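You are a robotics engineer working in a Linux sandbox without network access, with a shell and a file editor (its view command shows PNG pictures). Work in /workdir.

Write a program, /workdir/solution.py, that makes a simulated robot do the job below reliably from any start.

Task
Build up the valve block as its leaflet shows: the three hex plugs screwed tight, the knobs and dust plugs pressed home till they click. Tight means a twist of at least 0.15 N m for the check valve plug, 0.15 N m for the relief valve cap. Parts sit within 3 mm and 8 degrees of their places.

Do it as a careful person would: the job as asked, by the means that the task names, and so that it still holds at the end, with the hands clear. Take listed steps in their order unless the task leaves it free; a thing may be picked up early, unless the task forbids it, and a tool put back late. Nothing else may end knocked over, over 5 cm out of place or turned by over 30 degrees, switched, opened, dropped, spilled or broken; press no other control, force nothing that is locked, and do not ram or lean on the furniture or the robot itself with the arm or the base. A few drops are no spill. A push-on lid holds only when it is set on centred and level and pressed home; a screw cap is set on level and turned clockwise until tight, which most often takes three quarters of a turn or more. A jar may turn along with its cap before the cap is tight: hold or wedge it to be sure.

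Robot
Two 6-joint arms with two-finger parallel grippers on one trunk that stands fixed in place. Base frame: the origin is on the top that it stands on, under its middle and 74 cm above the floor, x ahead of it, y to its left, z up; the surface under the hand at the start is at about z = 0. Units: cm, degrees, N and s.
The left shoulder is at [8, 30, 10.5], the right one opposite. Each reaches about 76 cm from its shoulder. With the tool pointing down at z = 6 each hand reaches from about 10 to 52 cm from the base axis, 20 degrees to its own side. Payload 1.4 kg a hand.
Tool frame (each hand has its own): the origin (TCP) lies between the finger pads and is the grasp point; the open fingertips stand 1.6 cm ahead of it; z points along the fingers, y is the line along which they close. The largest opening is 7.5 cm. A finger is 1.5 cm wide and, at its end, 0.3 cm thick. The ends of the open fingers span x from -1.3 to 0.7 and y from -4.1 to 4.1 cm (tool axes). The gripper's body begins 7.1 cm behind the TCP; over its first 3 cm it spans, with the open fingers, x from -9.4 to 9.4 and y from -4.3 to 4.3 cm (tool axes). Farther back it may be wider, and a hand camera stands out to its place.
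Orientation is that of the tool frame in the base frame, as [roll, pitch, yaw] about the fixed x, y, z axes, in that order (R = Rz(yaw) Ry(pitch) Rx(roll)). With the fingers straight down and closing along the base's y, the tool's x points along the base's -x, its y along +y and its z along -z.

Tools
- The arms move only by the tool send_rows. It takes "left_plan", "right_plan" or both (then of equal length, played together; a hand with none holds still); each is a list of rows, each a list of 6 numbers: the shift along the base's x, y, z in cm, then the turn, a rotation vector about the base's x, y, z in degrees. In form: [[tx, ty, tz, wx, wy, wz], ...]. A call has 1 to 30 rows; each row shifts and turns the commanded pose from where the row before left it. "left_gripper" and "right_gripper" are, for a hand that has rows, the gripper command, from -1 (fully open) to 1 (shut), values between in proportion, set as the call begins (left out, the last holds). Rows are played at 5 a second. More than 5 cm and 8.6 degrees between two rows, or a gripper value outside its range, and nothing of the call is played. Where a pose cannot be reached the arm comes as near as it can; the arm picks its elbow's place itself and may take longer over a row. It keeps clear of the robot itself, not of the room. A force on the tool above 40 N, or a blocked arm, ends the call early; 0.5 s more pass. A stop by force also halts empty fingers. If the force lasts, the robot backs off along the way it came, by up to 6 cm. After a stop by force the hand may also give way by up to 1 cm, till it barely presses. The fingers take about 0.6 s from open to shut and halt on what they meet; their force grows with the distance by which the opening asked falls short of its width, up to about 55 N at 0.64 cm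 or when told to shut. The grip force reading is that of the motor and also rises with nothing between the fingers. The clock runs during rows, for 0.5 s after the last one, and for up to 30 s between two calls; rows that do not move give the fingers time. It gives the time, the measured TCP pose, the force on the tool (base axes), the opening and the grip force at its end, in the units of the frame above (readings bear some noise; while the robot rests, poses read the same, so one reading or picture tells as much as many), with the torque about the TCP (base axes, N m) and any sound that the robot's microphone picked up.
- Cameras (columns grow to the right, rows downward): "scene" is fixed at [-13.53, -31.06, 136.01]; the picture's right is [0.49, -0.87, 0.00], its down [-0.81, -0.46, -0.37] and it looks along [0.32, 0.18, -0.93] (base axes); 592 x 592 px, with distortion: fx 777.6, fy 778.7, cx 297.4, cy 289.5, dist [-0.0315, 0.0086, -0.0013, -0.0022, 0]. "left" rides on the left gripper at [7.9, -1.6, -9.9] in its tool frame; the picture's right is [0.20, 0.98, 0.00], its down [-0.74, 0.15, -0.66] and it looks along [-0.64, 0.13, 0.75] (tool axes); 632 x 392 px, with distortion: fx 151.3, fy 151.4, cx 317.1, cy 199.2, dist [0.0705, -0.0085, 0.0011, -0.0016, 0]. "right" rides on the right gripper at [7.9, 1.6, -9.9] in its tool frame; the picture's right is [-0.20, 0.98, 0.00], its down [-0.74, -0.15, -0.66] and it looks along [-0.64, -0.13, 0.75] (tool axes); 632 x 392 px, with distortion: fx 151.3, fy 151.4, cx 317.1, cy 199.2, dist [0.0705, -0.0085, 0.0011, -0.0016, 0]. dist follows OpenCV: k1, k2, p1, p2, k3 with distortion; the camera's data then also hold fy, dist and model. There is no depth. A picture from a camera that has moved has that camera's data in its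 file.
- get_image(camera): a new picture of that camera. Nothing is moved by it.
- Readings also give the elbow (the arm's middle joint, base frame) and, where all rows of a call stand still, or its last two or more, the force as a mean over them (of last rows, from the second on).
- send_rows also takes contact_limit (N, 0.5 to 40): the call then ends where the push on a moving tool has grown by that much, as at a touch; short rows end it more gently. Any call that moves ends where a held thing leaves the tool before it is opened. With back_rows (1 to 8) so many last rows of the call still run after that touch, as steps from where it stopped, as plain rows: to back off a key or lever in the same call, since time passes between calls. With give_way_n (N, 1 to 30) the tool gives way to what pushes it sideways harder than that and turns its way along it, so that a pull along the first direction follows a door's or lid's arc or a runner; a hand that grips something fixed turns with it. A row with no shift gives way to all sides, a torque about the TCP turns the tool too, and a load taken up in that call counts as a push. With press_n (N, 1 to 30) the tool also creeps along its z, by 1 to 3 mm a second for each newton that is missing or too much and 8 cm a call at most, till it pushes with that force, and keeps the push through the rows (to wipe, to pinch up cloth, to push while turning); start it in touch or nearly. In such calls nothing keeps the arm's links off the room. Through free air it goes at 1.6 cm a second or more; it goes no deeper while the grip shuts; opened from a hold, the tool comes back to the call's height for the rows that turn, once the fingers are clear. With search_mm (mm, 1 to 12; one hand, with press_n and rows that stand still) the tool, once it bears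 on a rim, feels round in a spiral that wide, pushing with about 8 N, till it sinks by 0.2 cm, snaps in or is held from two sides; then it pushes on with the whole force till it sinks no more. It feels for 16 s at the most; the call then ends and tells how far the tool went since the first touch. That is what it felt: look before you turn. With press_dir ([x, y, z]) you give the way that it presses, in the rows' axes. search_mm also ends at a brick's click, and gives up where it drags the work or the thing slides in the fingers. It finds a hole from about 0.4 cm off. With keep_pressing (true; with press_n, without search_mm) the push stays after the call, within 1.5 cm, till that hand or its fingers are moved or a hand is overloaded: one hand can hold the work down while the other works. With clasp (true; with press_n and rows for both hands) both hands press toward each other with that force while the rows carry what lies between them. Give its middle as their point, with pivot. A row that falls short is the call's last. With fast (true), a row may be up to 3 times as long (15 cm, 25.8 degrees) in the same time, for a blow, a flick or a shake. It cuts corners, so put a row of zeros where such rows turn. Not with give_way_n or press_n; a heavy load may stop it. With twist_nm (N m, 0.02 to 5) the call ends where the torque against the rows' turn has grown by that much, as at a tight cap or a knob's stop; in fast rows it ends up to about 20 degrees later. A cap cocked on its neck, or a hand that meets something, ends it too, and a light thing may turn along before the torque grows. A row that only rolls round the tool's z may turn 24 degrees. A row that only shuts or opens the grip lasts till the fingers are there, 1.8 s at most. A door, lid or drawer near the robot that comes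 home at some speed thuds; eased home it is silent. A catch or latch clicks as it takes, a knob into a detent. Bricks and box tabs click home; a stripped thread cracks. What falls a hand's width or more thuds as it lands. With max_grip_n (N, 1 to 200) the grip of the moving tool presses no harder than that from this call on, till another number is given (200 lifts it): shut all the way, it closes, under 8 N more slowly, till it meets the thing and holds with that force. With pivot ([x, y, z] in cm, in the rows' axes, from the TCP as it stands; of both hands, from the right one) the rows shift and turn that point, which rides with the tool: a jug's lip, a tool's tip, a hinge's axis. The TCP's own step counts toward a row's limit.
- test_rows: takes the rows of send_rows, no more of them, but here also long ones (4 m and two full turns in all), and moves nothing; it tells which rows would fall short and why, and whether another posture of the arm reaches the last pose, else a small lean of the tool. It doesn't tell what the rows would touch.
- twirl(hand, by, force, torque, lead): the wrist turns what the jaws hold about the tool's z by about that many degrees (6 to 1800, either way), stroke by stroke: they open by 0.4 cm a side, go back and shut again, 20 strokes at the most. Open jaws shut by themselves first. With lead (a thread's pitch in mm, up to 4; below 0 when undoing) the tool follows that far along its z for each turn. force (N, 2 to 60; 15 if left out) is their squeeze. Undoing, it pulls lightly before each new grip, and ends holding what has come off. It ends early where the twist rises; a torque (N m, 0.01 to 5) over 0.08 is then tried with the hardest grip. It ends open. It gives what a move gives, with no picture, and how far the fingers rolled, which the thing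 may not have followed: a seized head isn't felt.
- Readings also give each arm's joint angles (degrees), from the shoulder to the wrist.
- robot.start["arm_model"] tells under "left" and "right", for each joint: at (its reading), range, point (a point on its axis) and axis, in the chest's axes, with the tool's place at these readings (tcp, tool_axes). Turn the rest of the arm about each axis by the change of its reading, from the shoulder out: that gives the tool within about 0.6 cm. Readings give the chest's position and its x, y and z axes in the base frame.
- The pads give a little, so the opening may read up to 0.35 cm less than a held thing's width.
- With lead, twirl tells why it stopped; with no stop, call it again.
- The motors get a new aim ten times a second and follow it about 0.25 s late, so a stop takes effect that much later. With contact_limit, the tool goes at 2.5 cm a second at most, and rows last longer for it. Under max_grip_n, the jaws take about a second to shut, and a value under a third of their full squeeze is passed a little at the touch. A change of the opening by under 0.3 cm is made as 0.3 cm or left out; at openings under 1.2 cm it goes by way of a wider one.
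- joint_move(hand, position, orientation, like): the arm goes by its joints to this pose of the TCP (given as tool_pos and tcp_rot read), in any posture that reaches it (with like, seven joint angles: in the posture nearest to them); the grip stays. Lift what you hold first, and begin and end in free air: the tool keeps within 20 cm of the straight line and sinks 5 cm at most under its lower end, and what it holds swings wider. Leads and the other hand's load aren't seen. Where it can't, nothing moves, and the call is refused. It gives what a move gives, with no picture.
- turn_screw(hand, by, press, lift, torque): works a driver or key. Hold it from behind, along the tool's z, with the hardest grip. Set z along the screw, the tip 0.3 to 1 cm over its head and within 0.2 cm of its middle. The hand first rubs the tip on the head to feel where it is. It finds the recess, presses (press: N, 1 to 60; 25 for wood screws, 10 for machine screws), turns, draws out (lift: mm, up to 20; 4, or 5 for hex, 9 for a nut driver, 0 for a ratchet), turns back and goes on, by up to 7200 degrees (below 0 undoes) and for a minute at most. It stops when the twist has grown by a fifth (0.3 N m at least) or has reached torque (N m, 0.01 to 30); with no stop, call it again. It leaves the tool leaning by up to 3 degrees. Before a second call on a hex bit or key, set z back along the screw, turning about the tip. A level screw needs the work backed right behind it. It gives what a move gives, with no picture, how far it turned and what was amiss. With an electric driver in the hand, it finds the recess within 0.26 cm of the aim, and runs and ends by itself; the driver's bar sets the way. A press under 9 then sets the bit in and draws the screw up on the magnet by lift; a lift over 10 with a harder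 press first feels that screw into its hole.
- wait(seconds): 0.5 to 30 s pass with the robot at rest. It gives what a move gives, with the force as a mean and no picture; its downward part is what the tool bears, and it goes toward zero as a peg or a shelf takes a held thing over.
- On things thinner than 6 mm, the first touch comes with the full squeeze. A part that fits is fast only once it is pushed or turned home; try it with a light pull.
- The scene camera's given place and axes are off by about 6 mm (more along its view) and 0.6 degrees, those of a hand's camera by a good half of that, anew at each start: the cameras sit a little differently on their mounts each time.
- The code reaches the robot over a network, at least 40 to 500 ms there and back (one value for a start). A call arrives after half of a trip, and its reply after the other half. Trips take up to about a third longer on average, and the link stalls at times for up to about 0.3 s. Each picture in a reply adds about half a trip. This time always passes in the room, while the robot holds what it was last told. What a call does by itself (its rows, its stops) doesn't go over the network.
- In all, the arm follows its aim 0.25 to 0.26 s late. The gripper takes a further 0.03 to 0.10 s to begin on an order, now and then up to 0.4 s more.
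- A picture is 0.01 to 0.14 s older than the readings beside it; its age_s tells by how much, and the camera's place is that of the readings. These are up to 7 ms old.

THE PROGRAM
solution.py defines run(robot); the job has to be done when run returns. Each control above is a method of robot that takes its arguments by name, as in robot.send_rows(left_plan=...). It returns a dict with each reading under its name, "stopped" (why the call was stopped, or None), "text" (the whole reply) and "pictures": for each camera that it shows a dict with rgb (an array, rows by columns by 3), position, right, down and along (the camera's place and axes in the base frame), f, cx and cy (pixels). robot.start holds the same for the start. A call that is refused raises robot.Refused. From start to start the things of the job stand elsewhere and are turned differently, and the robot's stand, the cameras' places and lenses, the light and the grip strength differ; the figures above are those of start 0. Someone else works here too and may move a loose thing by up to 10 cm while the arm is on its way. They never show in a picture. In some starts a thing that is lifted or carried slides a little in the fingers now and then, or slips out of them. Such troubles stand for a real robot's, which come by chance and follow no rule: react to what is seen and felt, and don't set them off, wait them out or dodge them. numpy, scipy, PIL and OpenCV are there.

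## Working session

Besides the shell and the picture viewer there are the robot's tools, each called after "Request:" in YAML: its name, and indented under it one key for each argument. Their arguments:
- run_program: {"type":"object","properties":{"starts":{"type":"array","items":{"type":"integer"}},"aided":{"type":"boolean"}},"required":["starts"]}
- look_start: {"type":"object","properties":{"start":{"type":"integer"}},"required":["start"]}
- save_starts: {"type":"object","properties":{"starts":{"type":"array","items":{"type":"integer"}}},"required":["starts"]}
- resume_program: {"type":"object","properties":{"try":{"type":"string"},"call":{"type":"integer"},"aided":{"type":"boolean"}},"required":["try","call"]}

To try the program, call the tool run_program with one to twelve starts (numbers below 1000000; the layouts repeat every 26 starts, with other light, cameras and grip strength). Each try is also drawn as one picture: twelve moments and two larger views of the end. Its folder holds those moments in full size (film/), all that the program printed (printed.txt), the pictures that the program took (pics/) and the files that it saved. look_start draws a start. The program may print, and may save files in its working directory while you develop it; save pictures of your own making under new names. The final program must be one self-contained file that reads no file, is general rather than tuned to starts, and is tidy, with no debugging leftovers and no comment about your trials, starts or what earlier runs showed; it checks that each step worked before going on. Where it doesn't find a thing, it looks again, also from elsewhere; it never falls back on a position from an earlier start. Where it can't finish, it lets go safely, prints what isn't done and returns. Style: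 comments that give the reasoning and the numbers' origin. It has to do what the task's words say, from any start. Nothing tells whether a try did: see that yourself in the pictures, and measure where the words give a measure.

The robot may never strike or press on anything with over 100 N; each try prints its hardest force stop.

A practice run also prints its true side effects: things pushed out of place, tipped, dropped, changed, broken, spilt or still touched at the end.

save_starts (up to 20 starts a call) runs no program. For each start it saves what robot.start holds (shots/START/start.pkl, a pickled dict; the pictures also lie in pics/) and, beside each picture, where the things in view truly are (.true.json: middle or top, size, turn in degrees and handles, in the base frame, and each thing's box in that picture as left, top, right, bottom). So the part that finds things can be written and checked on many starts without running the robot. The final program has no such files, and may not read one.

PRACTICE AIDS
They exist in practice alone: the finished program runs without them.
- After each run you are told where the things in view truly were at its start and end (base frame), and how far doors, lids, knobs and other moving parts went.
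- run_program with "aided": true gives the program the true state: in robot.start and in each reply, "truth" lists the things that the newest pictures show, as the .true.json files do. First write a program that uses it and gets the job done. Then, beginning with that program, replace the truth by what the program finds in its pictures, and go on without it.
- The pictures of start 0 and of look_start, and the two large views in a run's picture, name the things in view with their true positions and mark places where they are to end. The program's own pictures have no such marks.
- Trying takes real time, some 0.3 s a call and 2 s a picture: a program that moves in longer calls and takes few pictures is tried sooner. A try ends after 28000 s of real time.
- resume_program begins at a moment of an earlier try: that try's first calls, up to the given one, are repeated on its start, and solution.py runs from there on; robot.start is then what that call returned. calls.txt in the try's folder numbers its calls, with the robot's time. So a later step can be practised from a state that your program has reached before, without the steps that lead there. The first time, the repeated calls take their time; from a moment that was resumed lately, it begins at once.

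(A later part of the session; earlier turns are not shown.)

```bash
cd /workdir && cat src/10_base.py src/20_arm.py
```

```text
"""Builds up the valve block in the order of its leaflet.

Units are cm, degrees and N. A pose is a position and a rotation matrix in the base frame.
"""
import copy
from collections import namedtuple
from itertools import product

import cv2
import numpy as np
from scipy.ndimage import map_coordinates
from scipy.optimize import least_squares, linear_sum_assignment
from scipy.sparse.csgraph import dijkstra
from scipy.spatial.transform import Rotation

UP = np.array([0.0, 0.0, 1.0])
DOWN = np.diag([-1.0, 1.0, -1.0])  # fingers straight down, closing along the base's y


class Trouble(Exception):
    """A step did not work; the caller may look again and try anew."""


class Dropped(Trouble):
    """A held part has left the fingers."""


def turn(vector):
    """Rotation matrices of rotation vectors in degrees (any leading shape)."""
    vector = np.asarray(vector, float)
    flat = Rotation.from_rotvec(vector.reshape(-1, 3), degrees=True).as_matrix()
    return flat.reshape(vector.shape[:-1] + (3, 3))


def turn_of(matrix):
    """Rotation vectors in degrees of rotation matrices (any leading shape)."""
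    flat = Rotation.from_matrix(matrix.reshape(-1, 3, 3)).as_rotvec(degrees=True)
    return flat.reshape(matrix.shape[:-2] + (3,))


def norm(vector):
    return np.linalg.norm(vector, axis=-1)


def unit(vector):
    return vector / (norm(vector)[..., None] + 1e-12)


def apply(matrix, vector):
    return (matrix @ np.asarray(vector, float)[..., None])[..., 0]


def transposed(matrix):
    return np.swapaxes(matrix, -1, -2)


def circle(count):
    angle = np.arange(count) * 2 * np.pi / count
    return np.c_[np.cos(angle), np.sin(angle), np.zeros(count)]


def sample(image, pixels):
    return map_coordinates(image, [pixels[..., 1], pixels[..., 0]], order=1, mode="nearest")


class View:
    """A picture with its lens and its camera's pose."""

    # The hand lens's polynomial folds back beyond this squared radius, which is just
    # outside the picture's corners.
    FOLD = 6.5

    def __init__(self, picture):
        self.rgb = np.ascontiguousarray(picture["rgb"])
        self.eye = np.array(picture["position"], float)
        axes = np.array([picture["right"], picture["down"], picture["along"]], float).T
        self.axes = Rotation.from_matrix(axes).as_matrix()
        self.focal = np.array([picture["f"], picture.get("fy", picture["f"])], float)
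        self.centre = np.array([picture["cx"], picture["cy"]], float)
        self.lens = np.array(picture.get("dist", np.zeros(5)), float)
        self.size = np.array(self.rgb.shape[1::-1])
        self.cache = {}

    def moved(self, step, pivot):
        """The same picture with the camera shifted by step[:3] and turned by step[3:]."""
        other, spin = copy.copy(self), turn(step[3:])
        other.axes = spin @ self.axes
        other.eye = pivot + spin @ (self.eye - pivot) + step[:3]
        return other

    def _bend(self, x, y):
        k1, k2, p1, p2, k3 = self.lens
        r2 = np.minimum(x * x + y * y, self.FOLD)
        gain = 1 + r2 * (k1 + r2 * (k2 + r2 * k3))
        x, y = np.clip(x, -3, 3), np.clip(y, -3, 3)
        return gain, 2 * p1 * x * y + p2 * (r2 + 2 * x * x), p1 * (r2 + 2 * y * y) + 2 * p2 * x * y

    def pixel(self, points):
        local = (np.asarray(points, float) - self.eye) @ self.axes
        depth = np.maximum(local[..., 2], 0.05)
        x, y = local[..., 0] / depth, local[..., 1] / depth
        gain, dx, dy = self._bend(x, y)
        return np.stack([x * gain + dx, y * gain + dy], -1) * self.focal + self.centre

    def ray(self, pixels):
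        bent = (np.asarray(pixels, float) - self.centre) / self.focal
        x, y = bent[..., 0], bent[..., 1]
        for _ in range(10):
            gain, dx, dy = self._bend(x, y)
            x, y = (bent[..., 0] - dx) / gain, (bent[..., 1] - dy) / gain
        return unit(np.stack([x, y, np.ones_like(x)], -1) @ self.axes.T)

    def ground(self, pixels, height):
        """Where the pixels' rays meet the level plane at that height."""
        ray = self.ray(pixels)
        return self.eye + ray * ((height - self.eye[2]) / np.minimum(ray[..., 2], -1e-3))[..., None]

    def holds(self, points, border=4):
        pixels = self.pixel(points)
        ahead = (np.asarray(points) - self.eye) @ self.axes[:, 2] > 1
        return ahead & ((pixels >= border) & (pixels < self.size - 1 - border)).all(-1)
# ---------------------------------------------------------------------------------------------
# The hand and the arm
# ---------------------------------------------------------------------------------------------

TIP = 1.6  # the fingertips stand this far ahead of the TCP
WIDE = 7.5  # the largest opening
# A finger's shape, measured in pictures of the hand: tool z, back edge x, thickness.
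# Its front edge is straight.
FINGER = np.array([
    [1.6, -0.45, 0.21], [0.5, -1.35, 0.39], [-0.5, -2.22, 0.53], [-1.5, -3.09, 0.74],
    [-3.0, -4.5, 1.34], [-4.3, -6.4, 1.84], [-5.5, -9.4, 2.6], [-7.0, -9.4, 2.8]])
FRONT = 0.66


def finger_at(z):
    """Back edge and thickness of a finger at that tool z."""
    return (np.interp(-z, -FINGER[:, 0], FINGER[:, 1]), np.interp(-z, -FINGER[:, 0], FINGER[:, 2]))


def fingertips(opening):
    """The corners with which the fingertips touch, in the tool frame."""
    return np.array([[x, sign * (opening / 2 + 0.1), TIP + 0.15]
                     for x in (FRONT, FINGER[0, 1]) for sign in (-1, 1)])


def hand_balls(opening, side):
    """Balls (x, y, z, radius) that fill the hand, in the tool frame.

    The fingertips touch 0.15 cm before they seem to. Away from them the balls are padded, as
    the hand's lean is known less well there.
    """
    balls = []
    for z in (TIP, 1.1, 0.4, -0.3, -1.1, -2.0, -3.0, -4.2, -5.6):
        back, thick = finger_at(z)
        radius = max(thick / 2, 0.15)
        count = int(np.clip((FRONT - back) / (0.5 + radius), 2, 5)) + 1
        for x in np.linspace(FRONT - radius, back + radius, count):
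            for sign in (-1, 1):
                balls.append([x, sign * (opening / 2 + radius), z, radius + 0.04 * (TIP - z)])
    balls += [[x, y, -8.0, 1.7] for x in (-0.4, -3.0, -5.8, -8.4) for y in (-3.5, 0, 3.5)]
    balls += [[-4.4, 0, -11.5, 3.5], [-4.4, 0, -15.0, 3.5], [-8.0, 0, -9.8, 2.2]]
    balls += [[7.9, -1.6 * side, -10.5, 2.1], [4.8, -1.1 * side, -11.2, 1.2],
              [2.0, -0.6 * side, -11.4, 1.2]]  # the camera and its stalk
    return np.array(balls)


class Arm:
    """One arm: its kinematics, and moves that make up for its soft, sticky joints.

    Joint angles here are the true ones: the motors' readings plus offsets found by camera.
    """

    # A link comes to rest this far short of its command (degrees, measured on free moves).
    # Most of that is friction, which the motor's reading shows; the backlash it does not show.
    PLAY = np.array([0.45, 0.85, 0.97, 0.68, 0.73, 0.62])
    BACKLASH = np.array([0.14, 0.01, 0.04, 0.04, 0.1, 0.06])
    STIFFNESS = np.array([80.0, 80, 80, 10, 10, 10])  # N m a radian, from torque and trail
    FRICTION = 7.5  # N: the most that the force reads in free air; of that, 2.5 N are upward
    LEVER = 15.0  # cm that weigh as much as a radian in the inverse kinematics

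    def __init__(self, robot, hand):
        self.robot, self.hand = robot, hand
        self.side = 1 if hand == "left" else -1
        model = robot.start["arm_model"][hand]
        self.used = [i for i, (low, high) in enumerate(model["range"]) if high > low]
        chest = np.array(robot.start["chest position"])
        self.rest = np.array(model["at"])[self.used]
        self.limits = np.array(model["range"])[self.used]
        self.points = np.array(model["point"])[self.used] + chest
        self.spindles = unit(np.array(model["axis"])[self.used])
        self.crosses = np.array([np.cross(np.eye(3), axis) for axis in self.spindles])
        self.rest_point = np.array(model["tcp"]) + chest
        self.rest_axes = Rotation.from_matrix(np.array(model["tool_axes"]).T).as_matrix()
        self.base = self.points[0] * [1, 1, 0]
        self.offsets = np.zeros(6)
        self.shift = np.zeros(3)  # of the whole arm, in the base frame
        self.local = np.zeros(3)  # the part of that shift which holds only where the hand is now
        self.mount = np.zeros(6)  # the camera's shift and turn off its nominal mount
        self.motors = self.rest.copy()
        self.load, self.held_width = None, 0.0  # the part in the fingers, posed in the tool frame
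        self.heard = ""
        self.read(robot.start)
        self.command, self.sure = self.motors.copy(), True  # the commanded pose, as joint angles
        self.leads = np.array([self.PLAY, -self.PLAY])  # for rising and for falling angles
        self.lens = View(robot.start["pictures"][hand])
        self.given_axes = self.read_axes.T @ self.lens.axes
        # The mount as the robot's description gives it.
        self.nominal_eye = np.array([7.9, -1.62 * self.side, -9.91])

    # -- kinematics

    def chain(self, joints):
        """The TCP's pose and each joint's point and axis, for any stack of joint angles."""
        angle = np.radians(np.asarray(joints, float) - self.rest)[..., None, None]
        spin = np.broadcast_to(np.eye(3), angle.shape[:-3] + (3, 3))
        shift = np.broadcast_to(self.shift, angle.shape[:-3] + (3,))
        points, axes = [], []
        for i, (point, cross) in enumerate(zip(self.points, self.crosses)):
            points.append(spin @ point + shift)
            axes.append(spin @ self.spindles[i])
            part = angle[..., i, :, :]
            spin = spin @ (np.eye(3) + np.sin(part) * cross + (1 - np.cos(part)) * (cross @ cross))
            shift = points[-1] - spin @ point
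        return (spin @ self.rest_point + shift, spin @ self.rest_axes,
                np.stack(points, -2), np.stack(axes, -2))

    def pose(self, joints=None):
        return self.chain(self.joints if joints is None else joints)[:2]

    @property
    def joints(self):
        return self.motors + self.offsets

    def solve(self, point, axes, seed=None, margin=2.5, rounds=14):
        """Joint angles for poses (any stack), and whether each pose is reached.

        The margin to the joints' ends leaves room for the play that commands add.
        """
        point, axes = np.asarray(point, float), np.asarray(axes, float)
        shape = np.broadcast_shapes(point.shape[:-1], axes.shape[:-2])
        low, high = self.limits.T + self.offsets + np.array([[margin], [-margin]])
        if seed is None:
            seed = self._seed(np.broadcast_to(point, shape + (3,)), axes)
        joints = np.broadcast_to(seed, shape + (6,)).copy()
        for count in range(rounds + 1):
            now, now_axes, points, spindles = self.chain(joints)
            twist = np.radians(turn_of(axes @ transposed(now_axes))) * self.LEVER
            error = np.concatenate([point - now, twist], -1)
            if count == rounds or norm(error).max() < 0.002:
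                break
            rows = np.concatenate([np.cross(spindles, now[..., None, :] - points),
                                   spindles * self.LEVER], -1)
            step = np.degrees(np.linalg.solve(rows @ transposed(rows) + 0.2 * np.eye(6),
                                              rows @ error[..., None])[..., 0])
            step *= np.minimum(1, 30 / (np.abs(step).max(-1, keepdims=True) + 1e-9))
            joints = np.clip(joints + step, low, high)
        return joints, norm(error) < 0.03

    def _seed(self, point, axes):
        """The rest posture, swung toward the wrist's place and rolled to the wanted heading."""
        wrist = point + apply(axes, self.rest_axes.T @ (self.points[4] * [0, 0, 1]
                              + self.points[5] * [1, 1, 0] - self.rest_point)) - self.base
        swing = np.degrees(np.arctan2(wrist[..., 1], wrist[..., 0]))
        change = axes @ self.rest_axes.T
        heading = np.degrees(np.arctan2(change[..., 1, 0] - change[..., 0, 1],
                                        change[..., 0, 0] + change[..., 1, 1]))
        seed = np.broadcast_to(self.rest, swing.shape + (6,)).copy()
        seed[..., 0] += swing * np.sign(self.spindles[0, 2])
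        seed[..., 5] += ((heading - swing + 180) % 360 - 180) * np.sign(self.spindles[5, 2])
        return seed

    def balls(self, joints, opening, load=None):
        """Centres and radii of balls that fill the hand, its load, the wrist and the forearm."""
        point, axes, points, _ = self.chain(joints)
        local = hand_balls(opening, self.side)
        if load is not None:
            local = np.vstack([local, load.balls()])
        centres = point[..., None, :] + local[:, :3] @ transposed(axes)
        elbow, wrist = points[..., 2, :], points[..., 3, :]
        links = np.stack([points[..., 4, :], wrist, (2 * wrist + elbow) / 3,
                          (wrist + 2 * elbow) / 3], -2)
        return np.concatenate([centres, links], -2), np.r_[local[:, 3], 4.5, 5.5, 4.0, 4.0]

    @property
    def home(self):
        """The posture in which the arm is folded over its own foot, out of the other's way."""
        return np.array([-18.0 * self.side - 12, -25, 100, 84, 90, 0])

    @property
    def folded(self):
        return np.abs(self.joints - self.home).max() < 6

    def bulk(self, joints=None):
        """A few big balls round the whole arm, for the other arm to avoid."""
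        point, axes, points, _ = self.chain(self.joints if joints is None else joints)
        hand = point + np.array([[-1, 0, -2], [-5, 0, -7], [-4.4, 0, -14], [7, 0, -10.5]]) @ axes.T
        share = np.linspace(0, 1, 6)[:, None]
        links = [points[i] + share * (points[i + 1] - points[i]) for i in (1, 2)]
        foot = self.base + [[0, 0, 1], [0, 0, 5]]
        return np.vstack([hand, foot] + links), np.r_[5.5, 6.5, 5, 3, np.full(14, 5.0)]

    # -- readings and pictures

    def read(self, reply):
        self.reply = reply
        self.width = reply[self.hand + "_width"]
        self.force = np.array(reply[self.hand + "_wrist_force"])
        self.heard += reply.get("heard") or ""
        self.read_axes = Rotation.from_euler("xyz", reply[self.hand + "_tcp_rot"],
                                             degrees=True).as_matrix()
        # The TCP's reading has finer digits than the joints' readings.
        seed = np.array(reply[self.hand + "_joint angles"])[self.used]
        self.raw = self.solve(reply[self.hand + "_tool_pos"] + self.shift, self.read_axes, seed,
                              margin=-20, rounds=3)[0]
        self.motors = np.clip(self.motors, self.raw - self.BACKLASH, self.raw + self.BACKLASH)

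    def correct(self, error):
        """Takes in that the hand is really that far from where it was thought to be."""
        self.shift, self.local = self.shift + error, self.local + error

    def camera(self, joints, mount=None):
        """The hand camera's pose at these joint angles."""
        mount = self.mount if mount is None else mount
        point, axes = self.pose(joints)
        eye = self.nominal_eye + self.given_axes @ mount[:3]
        return point + axes @ eye, axes @ self.given_axes @ turn(mount[3:])

    def view_from(self, joints):
        """A view without a picture, to work out what the camera would see from there."""
        view = copy.copy(self.lens)
        view.eye, view.axes = self.camera(joints)
        return view

    def in_tool(self, view, mount=None):
        """The same picture with the camera posed in the tool frame."""
        mount = self.mount if mount is None else mount
        local = copy.copy(view)
        local.eye = self.nominal_eye + self.given_axes @ mount[:3]
        local.axes = self.given_axes @ turn(mount[3:])
        return local

    def picture(self):
        view = View(self.robot.get_image(camera=self.hand)["pictures"][self.hand])
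        # The wrist creeps on after a move; the picture's own axes tell how far.
        _, axes, _, spindles = self.chain(self.raw)
        creep = turn_of(view.axes @ (axes @ self.given_axes).T)
        self.raw[3:] += np.linalg.lstsq(spindles[3:].T, creep, rcond=0.05)[0]
        self.motors = np.clip(self.motors, self.raw - self.BACKLASH, self.raw + self.BACKLASH)
        view.arm, view.motors, view.opening = self, self.motors.copy(), self.width
        view.eye, view.axes = self.camera(self.joints)
        return view

    # -- moves

    def send(self, rows, opening=None, **options):
        if opening is not None:
            options[self.hand + "_gripper"] = float(np.clip(1 - 2 * opening / WIDE, -1, 1))
        options[self.hand + "_plan"] = [[round(float(v), 4) for v in row] for row in rows]
        self.read(self.robot.send_rows(**options))
        if self.load is not None and ("left the tool" in (self.reply["stopped"] or "")
                                      or self.width < 0.4 * self.held_width):
            self.lose_command()
            raise Dropped(f"the {self.load.kind.name} has left the fingers")
        return self.reply

    def hold(self, rows=3, opening=None, **options):
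        return self.send(np.zeros((rows, 6)), opening, **options)

    def lose_command(self):
        """After a stop or a call that moves by itself, the command is only roughly known."""
        self.command, self.sure = self.motors.copy(), False

    def rows_through(self, commands):
        """Rows that lead from the commanded pose through these commanded joint angles."""
        points, axes = self.pose(np.vstack([self.command, commands]))
        return np.c_[np.diff(points, axis=0), turn_of(axes[1:] @ transposed(axes[:-1]))]

    def follow(self, path, speed=20.0, rest=2, opening=None, free=True, **options):
        """Goes through these joint angles at up to that speed (cm/s).

        Each joint is commanded past its goal by its lead, the way it is going. A free move,
        which is to touch nothing, shows what the leads are in that posture. Tells whether the
        hand got there.
        """
        path, commands = np.vstack([self.joints, path]), []
        for start, goal in zip(path, path[1:]):
            way = goal - start
            heading = np.sign(way) * (np.abs(way) > 0.04)
            lead = np.choose(heading.astype(int), [self.leads.mean(0), *self.leads], mode="wrap")
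            points, axes = self.pose(start + np.linspace(0, 1, 9)[:, None] * way)
            shift = norm(np.diff(points, axis=0)).max()
            swing = norm(turn_of(axes[1:] @ transposed(axes[:-1]))).max()
            count = int(np.ceil(8 * max(shift / min(speed / 5, 3.6), swing / 6.0, 0.1)))
            commands += [start + way * (i + 1) / count - self.offsets + lead for i in range(count)]
        commands = np.clip(commands, *(self.limits.T + np.array([[0.3], [-0.3]])))
        rows = []
        for step in self.rows_through(commands):  # a call's limits: 5 cm and 8.6 degrees a row
            pieces = int(max(norm(step[:3]) / 4.9, norm(step[3:]) / 8.5)) + 1
            rows += [step / pieces] * pieces
        rows += [np.zeros(6)] * rest
        for first in range(0, len(rows), 30):
            reply = self.send(rows[first:first + 30], opening, **options)
            if reply["stopped"] or "out of reach" in reply["text"]:
                self.lose_command()
                return False
        self.command = commands[-1]
        if free and norm(self.force) > self.FRICTION:
            return norm(self.pose()[0] - self.pose(goal)[0]) < 0.5
        if free and rest >= 3:
            self.learn(heading, lead, heading * (self.joints - start) > 0.03, np.abs(way).max() > 8)
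        return True

    def learn(self, heading, lead, moved, far):
        """Takes how far the joints trail now as their leads; one that stuck needs more."""
        trail = self.command - self.motors
        if not self.sure or far and (np.abs(trail) > self.PLAY + 2.5).any():
            self.command, self.sure = self.motors + lead, True
            return
        trail = np.clip(trail, -self.PLAY - 1, self.PLAY + 1)
        for leads, sign in zip(self.leads, (1, -1)):
            leads += (heading == sign) * np.where(moved, 0.7 * (trail - leads), 0.12 * sign)
        # The dead band cannot be much narrower or wider than it usually is.
        excess = self.leads[0] - self.leads[1]
        excess -= np.clip(excess, 1.2 * self.PLAY, 3.2 * self.PLAY)
        self.leads += excess * [-1 * (heading < 0), 1 * (heading > 0)]

    def line(self, point, axes, seed=None):
        """Joint angles along the straight way to a pose, or None where it leaves the reach."""
        seed = self.joints if seed is None else seed
        start, start_axes = self.pose(seed)
        swing = turn_of(axes @ start_axes.T)
        count = int(max(norm(point - start) / 1.5, norm(swing) / 10)) + 1
        share = np.arange(1, count + 1)[:, None] / count
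        path, reached = self.solve(start + share * (point - start),
                                   turn(share * swing) @ start_axes, seed, margin=0.8)
        return path if reached.all() else None

    def slide(self, point, axes, **options):
        path = self.line(point, axes)
        if path is None:
            raise Trouble("the pose is out of reach")
        return self.follow(path, **options)

    def miss(self, point, axes, spot):
        """How far a spot of the tool is from where that pose puts it, and the angle left."""
        now, now_axes = self.pose()
        return point + axes @ spot - now - now_axes @ spot, norm(turn_of(axes @ now_axes.T))

    def rise(self, height):
        """Goes up by that much along the fingers' faces, or as far as the reach allows."""
        point, axes = self.pose()
        way = unit(UP - axes[2, 1] * axes[:, 1])
        for share in (1, 0.7, 0.4):
            path = self.line(point + share * height * way, axes)
            if path is not None:
                return self.follow(path, speed=6.0, rest=2, free=False)
        return False

    def feel(self, step, depth):
        """Goes down by steps till something bears the tool; tells whether anything did."""
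        point, axes = self.pose()
        for drop in np.arange(step, depth, step):
            before = self.pose()[0][2]
            self.slide(point - drop * UP, axes, speed=3.0, rest=2, free=False)
            stuck = before - self.pose()[0][2] < 0.4 * step
            if self.force[2] > (3.5 if stuck else self.FRICTION):
                return True
        return False

    def push(self, joints, force):
        """Presses straight down from that posture, by bending each joint for its own share."""
        point, _, points, spindles = self.chain(joints)
        torques = np.cross(spindles, point - points) @ (-force * UP) / 100
        return self.follow([joints + np.degrees(torques / self.STIFFNESS)], speed=3.0, free=False)

    def settle(self, point, axes, within=0.07, spot=(0, 0, TIP), height=0.25):
        """Brings a spot of the tool onto the vertical through where that pose puts it.

        The last tenths of a millimetre are made with the wrist alone, whose lever is short.
        """
        spot = np.asarray(spot, float)
        for _ in range(6):
            off, angle = self.miss(point, axes, spot)
            if norm(off[:2]) > 0.35 or abs(off[2]) > height or angle > 2:
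                moved = self.slide(point, axes, speed=5.0, rest=3)
            elif norm(off[:2]) > within:
                now, now_axes, points, spindles = self.chain(self.joints)
                ease = np.array([0.25, 0.05, 0.05, 1.0, 1.0, 0.3])
                pull = np.cross(spindles, now + now_axes @ spot - points)[:, :2].T * ease
                step = np.degrees(ease * (np.linalg.pinv(pull) @ off[:2]))
                moved = self.follow([self.joints + step], rest=3)
            else:
                return True
            if not moved:
                break
        return False

    def can_reach(self, path):
        """Asks the robot, which knows best where it would meet its own body."""
        path = np.vstack([self.joints, path]) - self.offsets
        steps = [np.linspace(start, goal, 4)[1:] for start, goal in zip(path, path[1:])]
        rows = self.rows_through(np.vstack(steps)[-30:]).round(3).tolist()
        return "fall short" not in self.robot.test_rows(**{self.hand + "_plan": rows})["text"]
```

```bash
cd /workdir && cat src/70_handle.py
```

```text
# ---------------------------------------------------------------------------------------------
# Taking parts, standing them up and handing them on
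# ---------------------------------------------------------------------------------------------

BITE = 0.45  # the fingertips end this far past the point at which they pinch
GIVE = 0.15  # by this much a light touch reads too deep
TILTS = np.array([0, 12, -12, 24, -24, 34, -34, 43])  # beyond these the hand meets the bench
HEADINGS = np.arange(0, 360, 10)

Grip = namedtuple("Grip", "arm point axes joints opening direct")


def tips_beyond(axes, way):
    """How far the fingertips' corners reach that way, from the point at which they pinch."""
    corners = np.array([[x, 0, BITE + 0.15] for x in (FRONT, FINGER[0, 1])])
    return (corners @ transposed(axes) @ way).max(-1)


def grip_poses(part, askew):
    """Tool poses that take a part, as [style, heading]; in a style it sits alike in the hand.

    An O-ring would fold if squeezed across, so it is taken by its cord, with the hand rolled
    to bring one finger under its outside. A lying part is taken across its axis, unless it is
    only to be drawn out of a corner, askew.
    """
    kind = part.kind
    if kind in RINGS:
        rolls = (25, -25) if part.perched else (0,)
        axes = np.array([aimed(HEADINGS, tilt, roll) for tilt in (0, 14, -14, 26) for roll in rolls])
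        side = np.resize([-1, 1], len(axes))[:, None, None]
        cord = part.centre + (kind.radius - 0.37) * side * unit(axes[..., 1] * [1, 1, 0])
        return cord - (TIP - 0.1) * axes[..., 2], axes
    headings = HEADINGS
    if abs(part.axis[2]) < 0.99 and not askew:
        headings = np.degrees(np.arctan2(part.axis[1], part.axis[0])) + np.array([0, 180])
    axes = aimed(headings, TILTS[:, None])
    heights = np.full(axes.shape[:2], kind.length / 2 if askew else kind.waist)
    if kind.hem and not askew:
        heights = np.where(axes[..., 2] @ part.axis < 0.1, np.minimum(
            kind.hem + tips_beyond(axes, -part.axis), kind.length + 0.1), kind.length / 2)
    pinch = part.at(heights)
    pinch[..., 2] = np.maximum(pinch[..., 2], part.foot + 0.15 + tips_beyond(axes, -UP))
    return pinch - (TIP - BITE) * axes[..., 2], axes


def awkward(arm, joints):
    """A cost that prefers postures with the wrist near the middle of its range."""
    return np.abs(joints[..., 5]) / 100 + np.abs(joints[..., 4] - 90) / 60


class Handler(Bench):
    """Finds a part and ends up holding it upright in a hand that can bring it to its seat."""

    def __init__(self, robot):
        super().__init__(robot)
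        self.finder = Finder(self.room)
        self.failures = []  # the grips that did not work

    # -- planning

    def usable(self, arm, points, axes, opening, skip=(), rise=2.5, margin=3.0):
        """Joint angles at tool poses and straight above them, and the least gap on the way."""
        gaps, joints = np.full(len(points), -9.0), np.zeros((len(points), 2, 6))
        good = (axes[:, 2, 2] < -0.5) & (norm((points - arm.base)[:, :2]) < 62)
        if good.any():
            low, reached = arm.solve(points[good], axes[good], margin=margin)
            joints[good, 0] = low
            good[good] = reached
        if good.any():
            high, reached = arm.solve(points[good] + rise * UP, axes[good], joints[good, 0], margin)
            joints[good, 1] = high
            good[good] = reached
        if good.any():
            way = np.concatenate([joints[good], joints[good].mean(1, keepdims=True)], 1)
            gaps[good] = self.room.clearance(arm, way, opening, skip=skip).min(1)
        return joints, gaps

    def first_reachable(self, arm, joints, order):
        """The first of these that the robot can take; near its own foot it has to be asked."""
        for i in order[:12]:
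            if norm((arm.pose(joints[i, 0])[0] - arm.base)[:2]) > 19 or arm.can_reach(joints[i, ::-1]):
                return i
        return None

    def put_poses(self, arm, held, seat, margin=3.0):
        """Tool axes and postures that hold a part over its seat, spun about it, best first."""
        tool = np.array([0.0, 1.0, 0.0])
        tool = unit(tool - (tool @ held.axis) * held.axis)
        axes = turn(np.outer(HEADINGS, UP)) @ np.array([np.cross(tool, held.axis), tool, held.axis])
        points = seat.point(seat.aim) - axes @ held.at(0)
        # The gaps are judged with the fingertips just clear of the block.
        lowest = (points[:, None] + fingertips(held.kind.width) @ transposed(axes))[..., 2].min()
        lift = max(TOP + 0.2 - lowest, 0)
        joints, gaps = self.usable(arm, points + lift * UP, axes, held.kind.width + 0.6, (),
                                   max(seat.rim, 0) + 2.0 - seat.aim - lift, margin)
        cost = awkward(arm, joints[:, 0]) + norm(joints[:, 1] - arm.joints) / 400
        cost -= np.minimum(gaps, 0.5)
        order = [i for i in cost.argsort() if gaps[i] > 0]
        return axes[order], joints[order]

    def plan_grip(self, part, seat, like=None):
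        """The best way to take a part: straight to its seat, or else on to a free place."""
        upright = part.axis[2] > 0.99
        for room, askew in ((1.3, False), (0.7, False), (0.7, True)):
            if askew and (upright or part.kind in RINGS):
                break
            width = part.kind.width if upright else 2 * part.kind.radius
            if askew:
                width = 2 * np.hypot(part.kind.radius, part.kind.length / 3)
            grip = self.best_grip(part, seat, width + room, askew, like)
            if grip is not None:
                return grip
        raise Trouble(f"there is no way to take the {part.kind.name}")

    def best_grip(self, part, seat, opening, askew, like):
        upright, options = part.axis[2] > 0.99, []
        ways = [part.axis] + [-part.axis] * (part.kind.reversible and not upright)
        for arm, axis in product(self.able, ways):
            posed = copy.copy(part)
            posed.axis = axis
            points, axes = grip_poses(posed, askew)
            styles = np.repeat(np.arange(len(points)), points.shape[1])
            points, axes = points.reshape(-1, 3), axes.reshape(-1, 3, 3)
            keep = np.ones(len(points), bool)
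            if like is not None:  # the hand is there already
                keep = (norm(turn_of(axes @ like.axes.T)) < 11) & (arm is like.arm)
            points, axes, styles = points[keep], axes[keep], styles[keep]
            joints, gaps = self.usable(arm, points, axes, opening, [part])
            eyes = points + 2.5 * UP + axes @ arm.nominal_eye
            blind = meets_box(eyes, unit(part.centre - eyes), norm(part.centre - eyes),
                              self.block.origin * [1, 1, 0], self.block.axes,
                              np.r_[BLOCK_HALF, TOP] + 0.6) & (part.foot < TOP - 1)
            left = tilt_of(apply(aimed(0, np.arange(-36, 46, 3)), (axis @ axes)[:, None])).min(1)
            cost = (tilt_of(-axes[..., 2]) / 15 + awkward(arm, joints[:, 0]) + 1.5 * blind
                    - 2 * np.minimum(gaps, 0.6) + norm(part.centre - arm.base) / 30
                    + (0 if upright else left / 4))
            for failed in self.failures:
                cost += 2.0 * ((norm(points - failed.point) < 1.5)
                               & (norm(turn_of(axes @ failed.axes.T)) < 25))
            # Where the bench itself is the nearest thing, the gap to the others is what counts.
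            cost -= 1.5 * np.minimum(self.usable(arm, points + 0.6 * UP, axes, opening, [part])[1], 1)
            options += [(cost[i], arm, posed, styles[i], points[i], axes[i], joints[i])
                        for i in np.flatnonzero(gaps > (0.01 if part.kind in RINGS else 0.1))]
        options.sort(key=lambda option: option[0])
        fits = {}
        for direct in (True, False) if upright else (False,):
            asked = 0
            for _, arm, posed, style, point, axes, joints in options:
                if direct and (arm, style) not in fits:
                    puts = self.put_poses(arm, posed.seen_from(point, axes), seat, 4.5)[1]
                    fits[arm, style] = len(puts) > 1
                if (not direct or fits[arm, style]) and asked < 25:
                    asked += 1
                    if self.first_reachable(arm, joints[None], [0]) is not None:
                        part.axis = posed.axis
                        return Grip(arm, point, axes, joints, opening, direct)
        return None

    def free_places(self, giver, seat):
        """Places on the bench with room all round, best for the hand nearest to the seat."""
        x, y = np.meshgrid(np.arange(11, 45, 2.0), np.arange(-42, 43, 2.0) + self.block.origin[1])
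        places = np.c_[x.ravel(), y.ravel(), np.zeros(x.size)]
        room = np.min([box_distance(places + UP, *box) - 2 * (box[2][2] > 5)
                       for box in self.room.boxes()]
                      + [rod_distance(places + UP, *rod) for rod in self.room.rods()], axis=0)
        taker = min(self.able, key=lambda arm: norm(arm.base - seat.point(0)))
        cost = -np.minimum(room, 6) + norm(places - giver.pose()[0]) / 20
        for arm in (giver, taker):
            cost += np.maximum(np.abs(norm(places - arm.base) - 29) - 6, 0) * 0.6
        return places[[i for i in cost.argsort() if room[i] > 2.5]]

    # -- doing

    def touch(self, grip):
        """Feels for the bench or the tray near a grip. Gives how much higher the hand really is.

        Away from the block the arm's height is off by up to 1 cm. The fingers go down on either
        side of the part if there is room, or else on a free spot near it.
        """
        arm, opening, options = grip.arm, grip.opening + 0.8, []
        shifts = np.vstack([np.zeros(3)] + [radius * circle(12) for radius in (3.5, 5, 7, 10)])
        lean = np.degrees(np.cross(grip.axes[:, 2], -UP))
        for share in (0, 0.5):
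            axes = turn(share * lean) @ grip.axes
            tips = fingertips(opening) @ axes.T
            points = grip.point + TIP * (grip.axes - axes)[:, 2] + shifts
            levels = self.room.level(points[:, None, None] + tips[:, None] + 0.8 * circle(6))
            floors = levels.max((1, 2))
            points[:, 2] = floors + 0.7 - tips[:, 2].min()
            joints, gaps = self.usable(arm, points, np.tile(axes, (len(points), 1, 1)), opening)
            good = (gaps > 0.5) & (levels.min((1, 2)) == floors) & np.isin(floors, (0, TRAY_TOP))
            options += [(norm(shifts[i]) + 6 * share, floors[i], joints[i])
                        for i in np.flatnonzero(good)]
        options.sort(key=lambda option: option[0])
        i = self.first_reachable(arm, np.array([option[2] for option in options]),
                                 range(len(options)))
        if i is None:
            return 0.0
        detour, floor, joints = options[i]
        if detour:
            self.travel(arm, joints[1], opening, rest=1)
        arm.slide(*arm.pose(joints[0]), speed=6.0, opening=opening, free=False)
        felt = arm.feel(0.5, 2.3)
        point, axes = arm.pose()
        error = floor - GIVE - (point + fingertips(arm.width) @ axes.T)[:, 2].min()
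        if not felt or abs(error) > 1.3:
            raise Trouble("the fingers did not find the bench")
        arm.correct(error * UP)
        if detour:
            arm.rise(3.0)
            self.travel(arm, grip.joints[1], grip.opening, rest=1)
        return error

    def take(self, grip, part, view):
        """From above the part that a view has shown: down, shut, and up again with it."""
        arm, kind, planned = grip.arm, part.kind, part.centre
        ring = kind in RINGS
        if part.foot < TOP - 1.5:
            ray = part.centre - view.eye  # seen from higher up, a part lies farther off
            part.centre = part.centre - self.touch(grip) * (view.arm is arm) * ray * [1, 1, 0] / ray[2]
        arm.slide(grip.point + part.centre - planned + 1.4 * UP, grip.axes, speed=6.0, rest=3,
                  opening=grip.opening)
        view = self.snap(arm)
        if self.finder.shows(view, part):
            seen = self.finder.locate([view], part, 0.8)
            if seen.match < 0.1:
                raise Trouble(f"the {kind.name} is no longer there")
            part.centre = seen.centre
        point = grip.point + part.centre - planned
        stop = point + 0.5 * ring * UP  # the last bit presses on the O-ring's peg
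        if arm.slide(stop, grip.axes, speed=4.0, rest=3):
            arm.settle(stop, grip.axes, 0.08, height=0.13)
        if norm(arm.miss(stop, grip.axes, TIP * UP)[0]) > 0.45:
            raise Trouble(f"something keeps the fingers from the {kind.name}")
        if ring:
            arm.slide(point, grip.axes, speed=2.0, rest=3, free=False)
        held = part.seen_from(*arm.pose())
        arm.hold(7, 0.0, max_grip_n=kind.squeeze)
        # The pads give by about 0.1 cm; a hexagon may be held by its corners.
        least, most = (0.25, 0.85) if ring else (kind.width - 0.4, 1.1 * kind.width + 0.1)
        if part.axis[2] < 0.99:
            least, most = 0.6 * kind.width, grip.opening - 0.2
        if not least < arm.width < most:
            found = arm.width
            arm.hold(4, grip.opening, max_grip_n=200)
            raise Trouble(f"the fingers shut to {found} cm, which is no {kind.name}")
        if not ring:  # the pads have pushed it to the middle, and square to them
            held.centre[1], held.axis = 0, unit(held.axis * [1, 0, 1])
        elif part.perched:
            self.room.pegs.append((part.centre - 0.5 * UP, UP, 1.3, 0.9))
        arm.load, arm.held_width = held, arm.width
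        self.finder.forget(part)
        arm.slide(point + 2.3 * UP, grip.axes, speed=5.0, rest=3, free=False)
        arm.load = self.finder.in_hand(arm, self.snap(arm))
        arm.correct(-arm.local)

    def release(self, arm, opening=None, rise=2.5):
        arm.load = None
        arm.hold(4, opening or arm.width + 0.7, max_grip_n=200)
        arm.rise(rise)
        arm.correct(-arm.local)

    def set_down(self, arm, seat):
        """Puts the held part on a free place, as upright as the hand can tilt it.

        From 15 degrees a part rights itself. A knob that is still far from that would roll
        back, so it is rested in one of the block's ports, which holds it as it is.
        """
        held, kind = arm.load, arm.load.kind
        axes = aimed(HEADINGS[::2], np.arange(-46, 50, 5)[:, None], 0).reshape(-1, 3, 3)
        if kind in RINGS:
            side = unit(np.cross(held.axis, [1, 0, 0]))
            axes = turn(np.outer(HEADINGS, UP)) @ np.array([np.cross(side, held.axis), side, held.axis])
        tilts = tilt_of(axes @ held.axis)
        axes, tilts = (values[tilts < tilts.min() + 22] for values in (axes, tilts))
        cupped = kind is KNOB and tilts.min() > 22
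        if cupped:  # a ball of 1.4 cm in a hole of 1.03 cm
            places = self.block.point(list(PORTS.values())) + 0.97 * UP
            points = places[:, None] - axes @ held.at(kind.waist)
        else:
            places = self.free_places(arm, seat)[:40:4]
            drop = np.maximum(kind.depth(axes @ held.axis) - (axes @ held.centre)[:, 2],
                              -(fingertips(arm.width + 0.7) @ transposed(axes))[..., 2].min(1))
            points = places[:, None] - (axes @ held.centre) * [1, 1, 0] + np.outer(drop + 0.03, UP)
        count = len(places)
        points, axes, tilts = points.reshape(-1, 3), np.tile(axes, (count, 1, 1)), np.tile(tilts, count)
        joints, gaps = self.usable(arm, points + 0.1 * UP, axes, arm.width + 0.7)
        cost = (np.maximum(tilts, 2) / 3 + awkward(arm, joints[:, 0])
                + np.repeat(np.arange(count), len(tilts) // max(count, 1)) / 4)
        i = self.first_reachable(arm, joints, [i for i in cost.argsort() if gaps[i] > 0])
        if i is None:
            raise Trouble(f"there is no place for the {kind.name}")
        self.travel(arm, joints[i, 1])
        arm.slide(points[i] + 0.6 * UP, axes[i], speed=5.0, rest=3)
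        if cupped:
            arm.settle(points[i] + 0.6 * UP, axes[i], 0.12)
        arm.feel(0.35, 2.0)
        arm.follow([arm.joints], free=False)  # takes the weight off it
        part = held.posed(points[i], axes[i])
        part.gain = part.match = 2.0
        part.perched = cupped
        self.finder.finds.append({kind: part})
        self.release(arm, arm.width + 1.2)
        self.finder.share_out()

    def search(self, kind, near=None):
        """Looks round a place, then all over the bench, till one more part of that kind shows."""
        def known():
            return sum(part.kind is kind for part in self.room.parts)

        before = known()
        for middle, radius in ((near, 13), (near, 26), (None, np.inf)):
            if near is not None or middle is None:
                for view in self.survey(middle, radius):
                    self.finder.discover([view])
                    if known() > before:
                        return

    def fetch(self, seat):
        """Gives the arm that holds the seat's part, upright and within reach of the seat."""
        kind = seat.kind
        for _ in range(14):
            parts = [part for part in self.room.parts if part.kind is kind]
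            if not parts:
                self.search(kind)
                if not any(part.kind is kind for part in self.room.parts):
                    break
                continue
            # Of a pair, the left one goes to the left seat.
            part = max(parts, key=lambda part: part.centre[1] * seat.bore[1])
            grip = self.plan_grip(part, seat)
            self.travel(grip.arm, grip.joints[1], grip.opening)
            view = self.snap(grip.arm)
            if not self.finder.shows(view, part):
                view = self.look_at(part)
            fresh = self.finder.recheck(part, view) if self.finder.shows(view, part) else part
            if fresh is None:
                self.finder.discover([view])
                if sum(other.kind is kind for other in self.room.parts) < len(parts):
                    self.search(kind, part.centre)
                continue
            if fresh.kind is not kind or norm(fresh.centre - part.centre) > 1.2:
                continue
            try:
                grip = self.plan_grip(fresh, seat, grip)
            except Trouble:
                continue
            if np.abs(grip.joints[1] - grip.arm.joints).max() > 4:
                self.travel(grip.arm, grip.joints[1], grip.opening, rest=1)
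            self.failures.append(grip)
            self.take(grip, fresh, view)
            self.failures.pop()
            if grip.direct:
                return grip.arm
            self.set_down(grip.arm, seat)
        raise Trouble(f"no {kind.name} could be taken")
```

```bash
cd /workdir && cat src/80_job.py
```

```text
# ---------------------------------------------------------------------------------------------
# The job
# ---------------------------------------------------------------------------------------------


class Seat:
    """Where a part goes. Heights are those of the part's lower end over the block's top.

    A part that misses its hole stops at the rim, one that is commanded to the aim and gets
    below enough is in, and rest is where it ends up. Readings of a touch are 0.2 cm too deep.
    """

    def __init__(self, block, kind, bore, rim, aim, enough, rest):
        self.block, self.kind, self.bore = block, kind, bore
        self.rim, self.aim, self.enough, self.rest = rim, aim, enough, rest

    def point(self, height):
        return self.block.point(self.bore) + height * UP

    def part(self, height=None):
        height = self.rest if height is None else height
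        return Part(self.kind, self.point(height + self.kind.length / 2))


# The leaflet's steps 2 to 9: part, bores, and the heights rim, aim, enough and rest.
LEAFLET = [
    (POPPET, [RELIEF_BORE], -0.5, -1.15, -0.75, -5.9),
    (BALL, CHECK_BORES, -0.2, -0.55, -0.2, -4.95),
    (RELIEF_SPRING, [RELIEF_BORE], -SEAT, -1.6, -1.1, -4.05),
    (CHECK_SPRING, CHECK_BORES, -SEAT, -1.45, -1.05, -3.4),
    (RELIEF_RING, [RELIEF_BORE], 0.2, 0.05, 0.7, -0.5),
    (CHECK_RING, CHECK_BORES, 0.2, 0.05, 0.7, -0.5),
    (RELIEF_CAP, [RELIEF_BORE], 0.05, -1.2, -0.55, -1.3),
    (CHECK_PLUG, CHECK_BORES, 0.05, -1.2, -0.55, -1.3),
    (RETURN_SPRING, SPOOL_BORES, 0.0, -1.1, -0.65, -5.9),
    (SPOOL, SPOOL_BORES, 0.0, -3.2, -0.65, -3.65),
    (KNOB, SPOOL_BORES, 4.05, 3.1, 3.5, 2.85),
    (DUST_PLUGS["red"], [PORTS["red"]], 0.0, -1.0, -0.6, -1.0),
    (DUST_PLUGS["blue"], [PORTS["blue"]], 0.0, -1.0, -0.6, -1.0)]

# Where to try when a part misses its hole, along the tool's x and y. Holes take a part from
# about 0.15 cm off, and the pads tell its y better than the camera tells its x.
HOPS = [(0, 0), (0.2, 0), (-0.2, 0), (0, 0.18), (0, -0.18), (0.4, 0), (-0.4, 0),
        (0.2, 0.2), (-0.2, -0.2), (0.2, -0.2), (-0.2, 0.2)]


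class Job(Handler):
    def sight_block(self, arm):
        """A view with its camera's pose fitted to the block, and the view as the joints put it."""
        view = self.snap(arm)
        hidden = view.hidden.copy()
        tall = [part for part in self.room.fitted if part.at(part.kind.length)[2] > TOP + 0.3]
        for part in tall + ([arm.load.posed(*arm.pose())] if arm.load else []):
            outline = part.points(part.kind.rings + [0, 0.15]).reshape(-1, 3)
            fill_hull(hidden, view.pixel(np.maximum(outline, [-99, -99, TOP])))
        fitted, agree, share = self.block.fit(view, hidden)
        return (fitted if agree >= 40 and share > 0.4 else view), view

    def align(self, arm, point):
        """Corrects the arm by a look at the block, for that point near the hand."""
        fitted, view = self.sight_block(arm)
        arm.correct(fitted.eye + fitted.axes @ view.axes.T @ (point - view.eye) - point)
        return fitted

    def hover(self, arm, seat):
        """Holds the part over its seat; gives the tool's axes."""
        axes, joints = self.put_poses(arm, arm.load, seat, 2.0)
        i = self.first_reachable(arm, joints, range(len(joints)))
        if i is None:
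            raise Trouble(f"the {seat.kind.name} cannot be brought to its seat in this grip")
        self.travel(arm, joints[i, 1], rest=1)
        arm.slide(seat.point(max(seat.rim, 0) + 1.2) - axes[i] @ arm.load.at(0), axes[i],
                  speed=5.0, rest=4)
        self.align(arm, arm.load.posed(*arm.pose()).at(0))
        return axes[i]

    def lower(self, arm, seat):
        """Lowers the held part into its hole, trying round about where it meets the rim."""
        axes, end = self.hover(arm, seat), arm.load.at(0)
        side = unit(axes[:, 1] * [1, 1, 0])

        def pose(height, hop):
            return seat.point(height) - axes @ end + np.array(hop) @ [np.cross(side, UP), side]

        for hop in HOPS:
            arm.slide(pose(seat.rim + 0.6, hop), axes, speed=4.0, rest=2, free=False)
            arm.slide(pose(seat.rim + 0.25, hop), axes, speed=3.0, rest=3)
            arm.settle(pose(seat.rim + 0.25, hop), axes, 0.05, end, 0.2)
            arm.slide(pose(max(seat.aim, seat.rim - 1.2), hop), axes, speed=2.5, rest=3, free=False)
            # What is to drop down its bore must hang free, or it has only slid in the fingers.
            if self.height(arm) < seat.enough and (arm.force[2] < 4.5 or seat.rest > seat.aim - 0.4):
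                if seat.aim < seat.rim - 1.3:
                    arm.slide(pose(seat.aim, hop), axes, speed=3.0, rest=3, free=False)
                return
        raise Trouble(f"the {seat.kind.name} does not go in")

    @staticmethod
    def height(arm):
        return arm.load.posed(*arm.pose()).at(0)[2] - TOP

    def over(self, point, headings, opening):
        """The arm and the heading, of these, with which the fingers reach a point on the block."""
        options = []
        for arm in self.able:
            joints, gaps = self.usable(arm, np.tile(point + 0.2 * UP, (len(headings), 1)),
                                       aimed(headings), opening, self.room.fitted, 2.3)
            costs = awkward(arm, joints[:, 0]) + np.arange(len(headings)) / 8 + 0.7 * arm.folded
            i = self.first_reachable(arm, joints, [i for i in costs.argsort() if gaps[i] > 0])
            if i is not None:
                options.append((costs[i], arm, headings[i], joints[i, 1]))
        if not options:
            raise Trouble("no hand reaches that place on the block")
        _, arm, heading, joints = min(options, key=lambda option: option[0])
        self.travel(arm, joints, opening)
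        return arm, aimed(heading)

    def centre_ring(self, arm, seat):
        """Sees that an O-ring lies flat in its seat; one that rides on the rim is wiped in.

        The fingers shut just over the block's top, along the line on which the ring is off,
        till they are as far apart as it is wide. It drops in as it gets to the middle.
        """
        home, width = seat.part(), 2 * seat.kind.radius
        for _ in range(7):
            view = self.sight_block(arm)[0]
            ring = self.finder.locate([view], home, 1.3)
            ring = ring and self.finder.locate([view], ring, 1.0)
            if ring is None or ring.match < 0.3:
                break
            off = ring.centre - home.centre
            if norm(off) < 0.21:  # seated ones measure up to 0.15 cm off, cocked ones over 0.4
                return
            heading = np.degrees(np.arctan2(off[1], off[0])) + np.array(
                [side + swing for swing in (0, 15, -15, 30, -30) for side in (90, -90)])
            point = seat.point(TIP + 0.15 + 0.05)
            arm, axes = self.over(point, heading, min(width + 2 * norm(off) + 0.9, WIDE))
            self.align(arm, point)
            arm.slide(point + 0.4 * UP, axes, speed=5.0, rest=3)
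            arm.settle(point, axes, 0.06, height=0.1)
            arm.hold(5, width - 0.1, max_grip_n=14)
            self.release(arm, width + 0.6)
        raise Trouble(f"the {seat.kind.name} is not in its seat")

    def press_home(self, arm, seat):
        """Presses in steps till the click; push fits here take up to about 25 N."""
        joints = arm.joints
        for force in (8, 14, 20, 26, 31, 35):
            arm.push(joints, force)
            if "snap" in arm.heard:
                break
        arm.follow([joints], speed=6.0, free=False)
        if "snap" not in arm.heard:
            raise Trouble(f"the {seat.kind.name} did not click")

    def tighten(self, seat):
        """Screws a plug in by strokes of whole flats, with a new grip for each."""
        kind, options = seat.kind, []
        opening, angles = 2 * kind.radius + 0.6, np.arange(-180, 181, 10)
        point = seat.point(0.85 + TIP + 0.15)  # the fingertips just over the flange
        for arm in self.able:
            outward = np.degrees(np.arctan2(*(point - arm.base)[1::-1]))
            joints, gaps = self.usable(arm, np.tile(point, (len(angles), 1)), aimed(outward + angles),
                                       opening, self.room.fitted[-1:], 1.8)
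            for first, flats in product(range(len(angles)), (1, 2, 3)):
                span = slice(first, first + 6 * flats + 1)
                if first + 6 * flats < len(angles) and gaps[span].min() > 0.1:
                    options.append((awkward(arm, joints[span, 0]).max() - 2 * flats
                                    + 0.5 * arm.folded,
                                    arm, outward + angles[span][::-1], joints[span][::-1]))
        options.sort(key=lambda option: option[0])
        for _, arm, headings, joints in options[:30]:
            if norm((point - arm.base)[:2]) > 21 or arm.can_reach([joints[0, 1], *joints[::2, 0]]):
                break
        else:
            raise Trouble(f"the {kind.name} cannot be turned")
        self.travel(arm, joints[0, 1], opening)
        self.align(arm, point)
        turned = 0
        while turned < 2000:
            arm.slide(point, aimed(headings[0]), speed=5.0, rest=3)
            arm.settle(point, aimed(headings[0]), 0.12, height=0.15)
            arm.hold(6, 0.0, max_grip_n=20)
            if arm.reply["stopped"] or not kind.width - 0.5 < arm.width < kind.width + 0.3:
                raise Trouble(f"the fingers do not hold the {kind.name}'s head")
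            for heading in headings[3::3]:
                turned += 30
                free = arm.slide(point - 0.15 * UP, aimed(heading), speed=8.0, rest=2, free=False,
                                 twist_nm=0.3)
                if (not free or abs(self.twist(arm)) > 0.22) and self.is_tight(arm):
                    self.release(arm, opening)
                    return turned
            arm.hold(4, opening, max_grip_n=200)
            for heading in headings[::-6][1:-1]:
                arm.slide(point, aimed(heading), speed=15.0, rest=0)
        raise Trouble(f"the {kind.name} does not get tight")

    @staticmethod
    def twist(arm):
        return arm.reply[arm.hand + "_torque"][2]

    def is_tight(self, arm):
        """Turns on gently. The wrist's friction is about 0.1 N m of what the torque reads."""
        point, axes = arm.pose()
        for angle in range(2, 21, 2):
            arm.slide(point, turn(-angle * UP) @ axes, speed=8.0, rest=3, free=False)
            if self.twist(arm) > 0.36:
                return True
        return False

    def fit(self, seat):
        """Builds one part in."""
        arm = self.fetch(seat)
        arm.heard = ""
        self.lower(arm, seat)
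        if seat.kind is KNOB or seat.kind in DUST_PLUGS.values():
            self.press_home(arm, seat)
        self.release(arm, rise=4.0 if seat.kind is SPOOL else 2.5)
        if seat.kind in RINGS:
            self.centre_ring(arm, seat)
        else:
            self.sight_block(arm)
        self.room.fitted.append(seat.part())
        self.finder.loose[seat.kind] -= 1
        self.finder.share_out()

    def recover(self, seat, trouble):
        """Gets both hands empty and clear, and looks for a part that has fallen."""
        for arm in self.able:
            if arm.load is not None and isinstance(trouble, Dropped):
                place = arm.load.posed(*arm.pose()).centre
                self.release(arm, 3.0, 1.5)
                self.search(seat.kind, place)
            elif arm.load is not None:
                arm.rise(2.5)
                arm.correct(-arm.local)
                self.set_down(arm, seat)
            elif not arm.folded:
                self.release(arm, arm.width + 0.5)

    def persist(self, step, seat):
        trouble = None
        for _ in range(7):
            try:
                if trouble is not None:
                    self.recover(seat, trouble)
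                return step(seat)
            except Trouble as new:
                trouble = new
        raise trouble

    def prepare(self):
        self.bearings()
        views = self.views + list(self.survey(views=self.views))
        find_furniture(self.room, views)
        self.finder.look_in_trays(views)
        self.finder.discover(views)
        self.seats = [Seat(self.block, kind, bore, *heights)
                      for kind, bores, *heights in LEAFLET for bore in bores]

    def build(self):
        while self.seats:
            seat = self.seats[0]
            self.persist(self.fit, seat)
            if seat.kind in (CHECK_PLUG, RELIEF_CAP):
                self.persist(self.tighten, seat)
            self.seats.pop(0)

    def stand_back(self):
        for arm in self.arms:
            if arm.load is not None:
                self.release(arm)
            self.travel(arm, arm.home)


def run(robot):
    job = Job(robot)
    try:
        job.prepare()
        job.build()
        print("The valve block is built up.")
    except Trouble as trouble:
        print("Not done:", trouble)
    job.stand_back()
```

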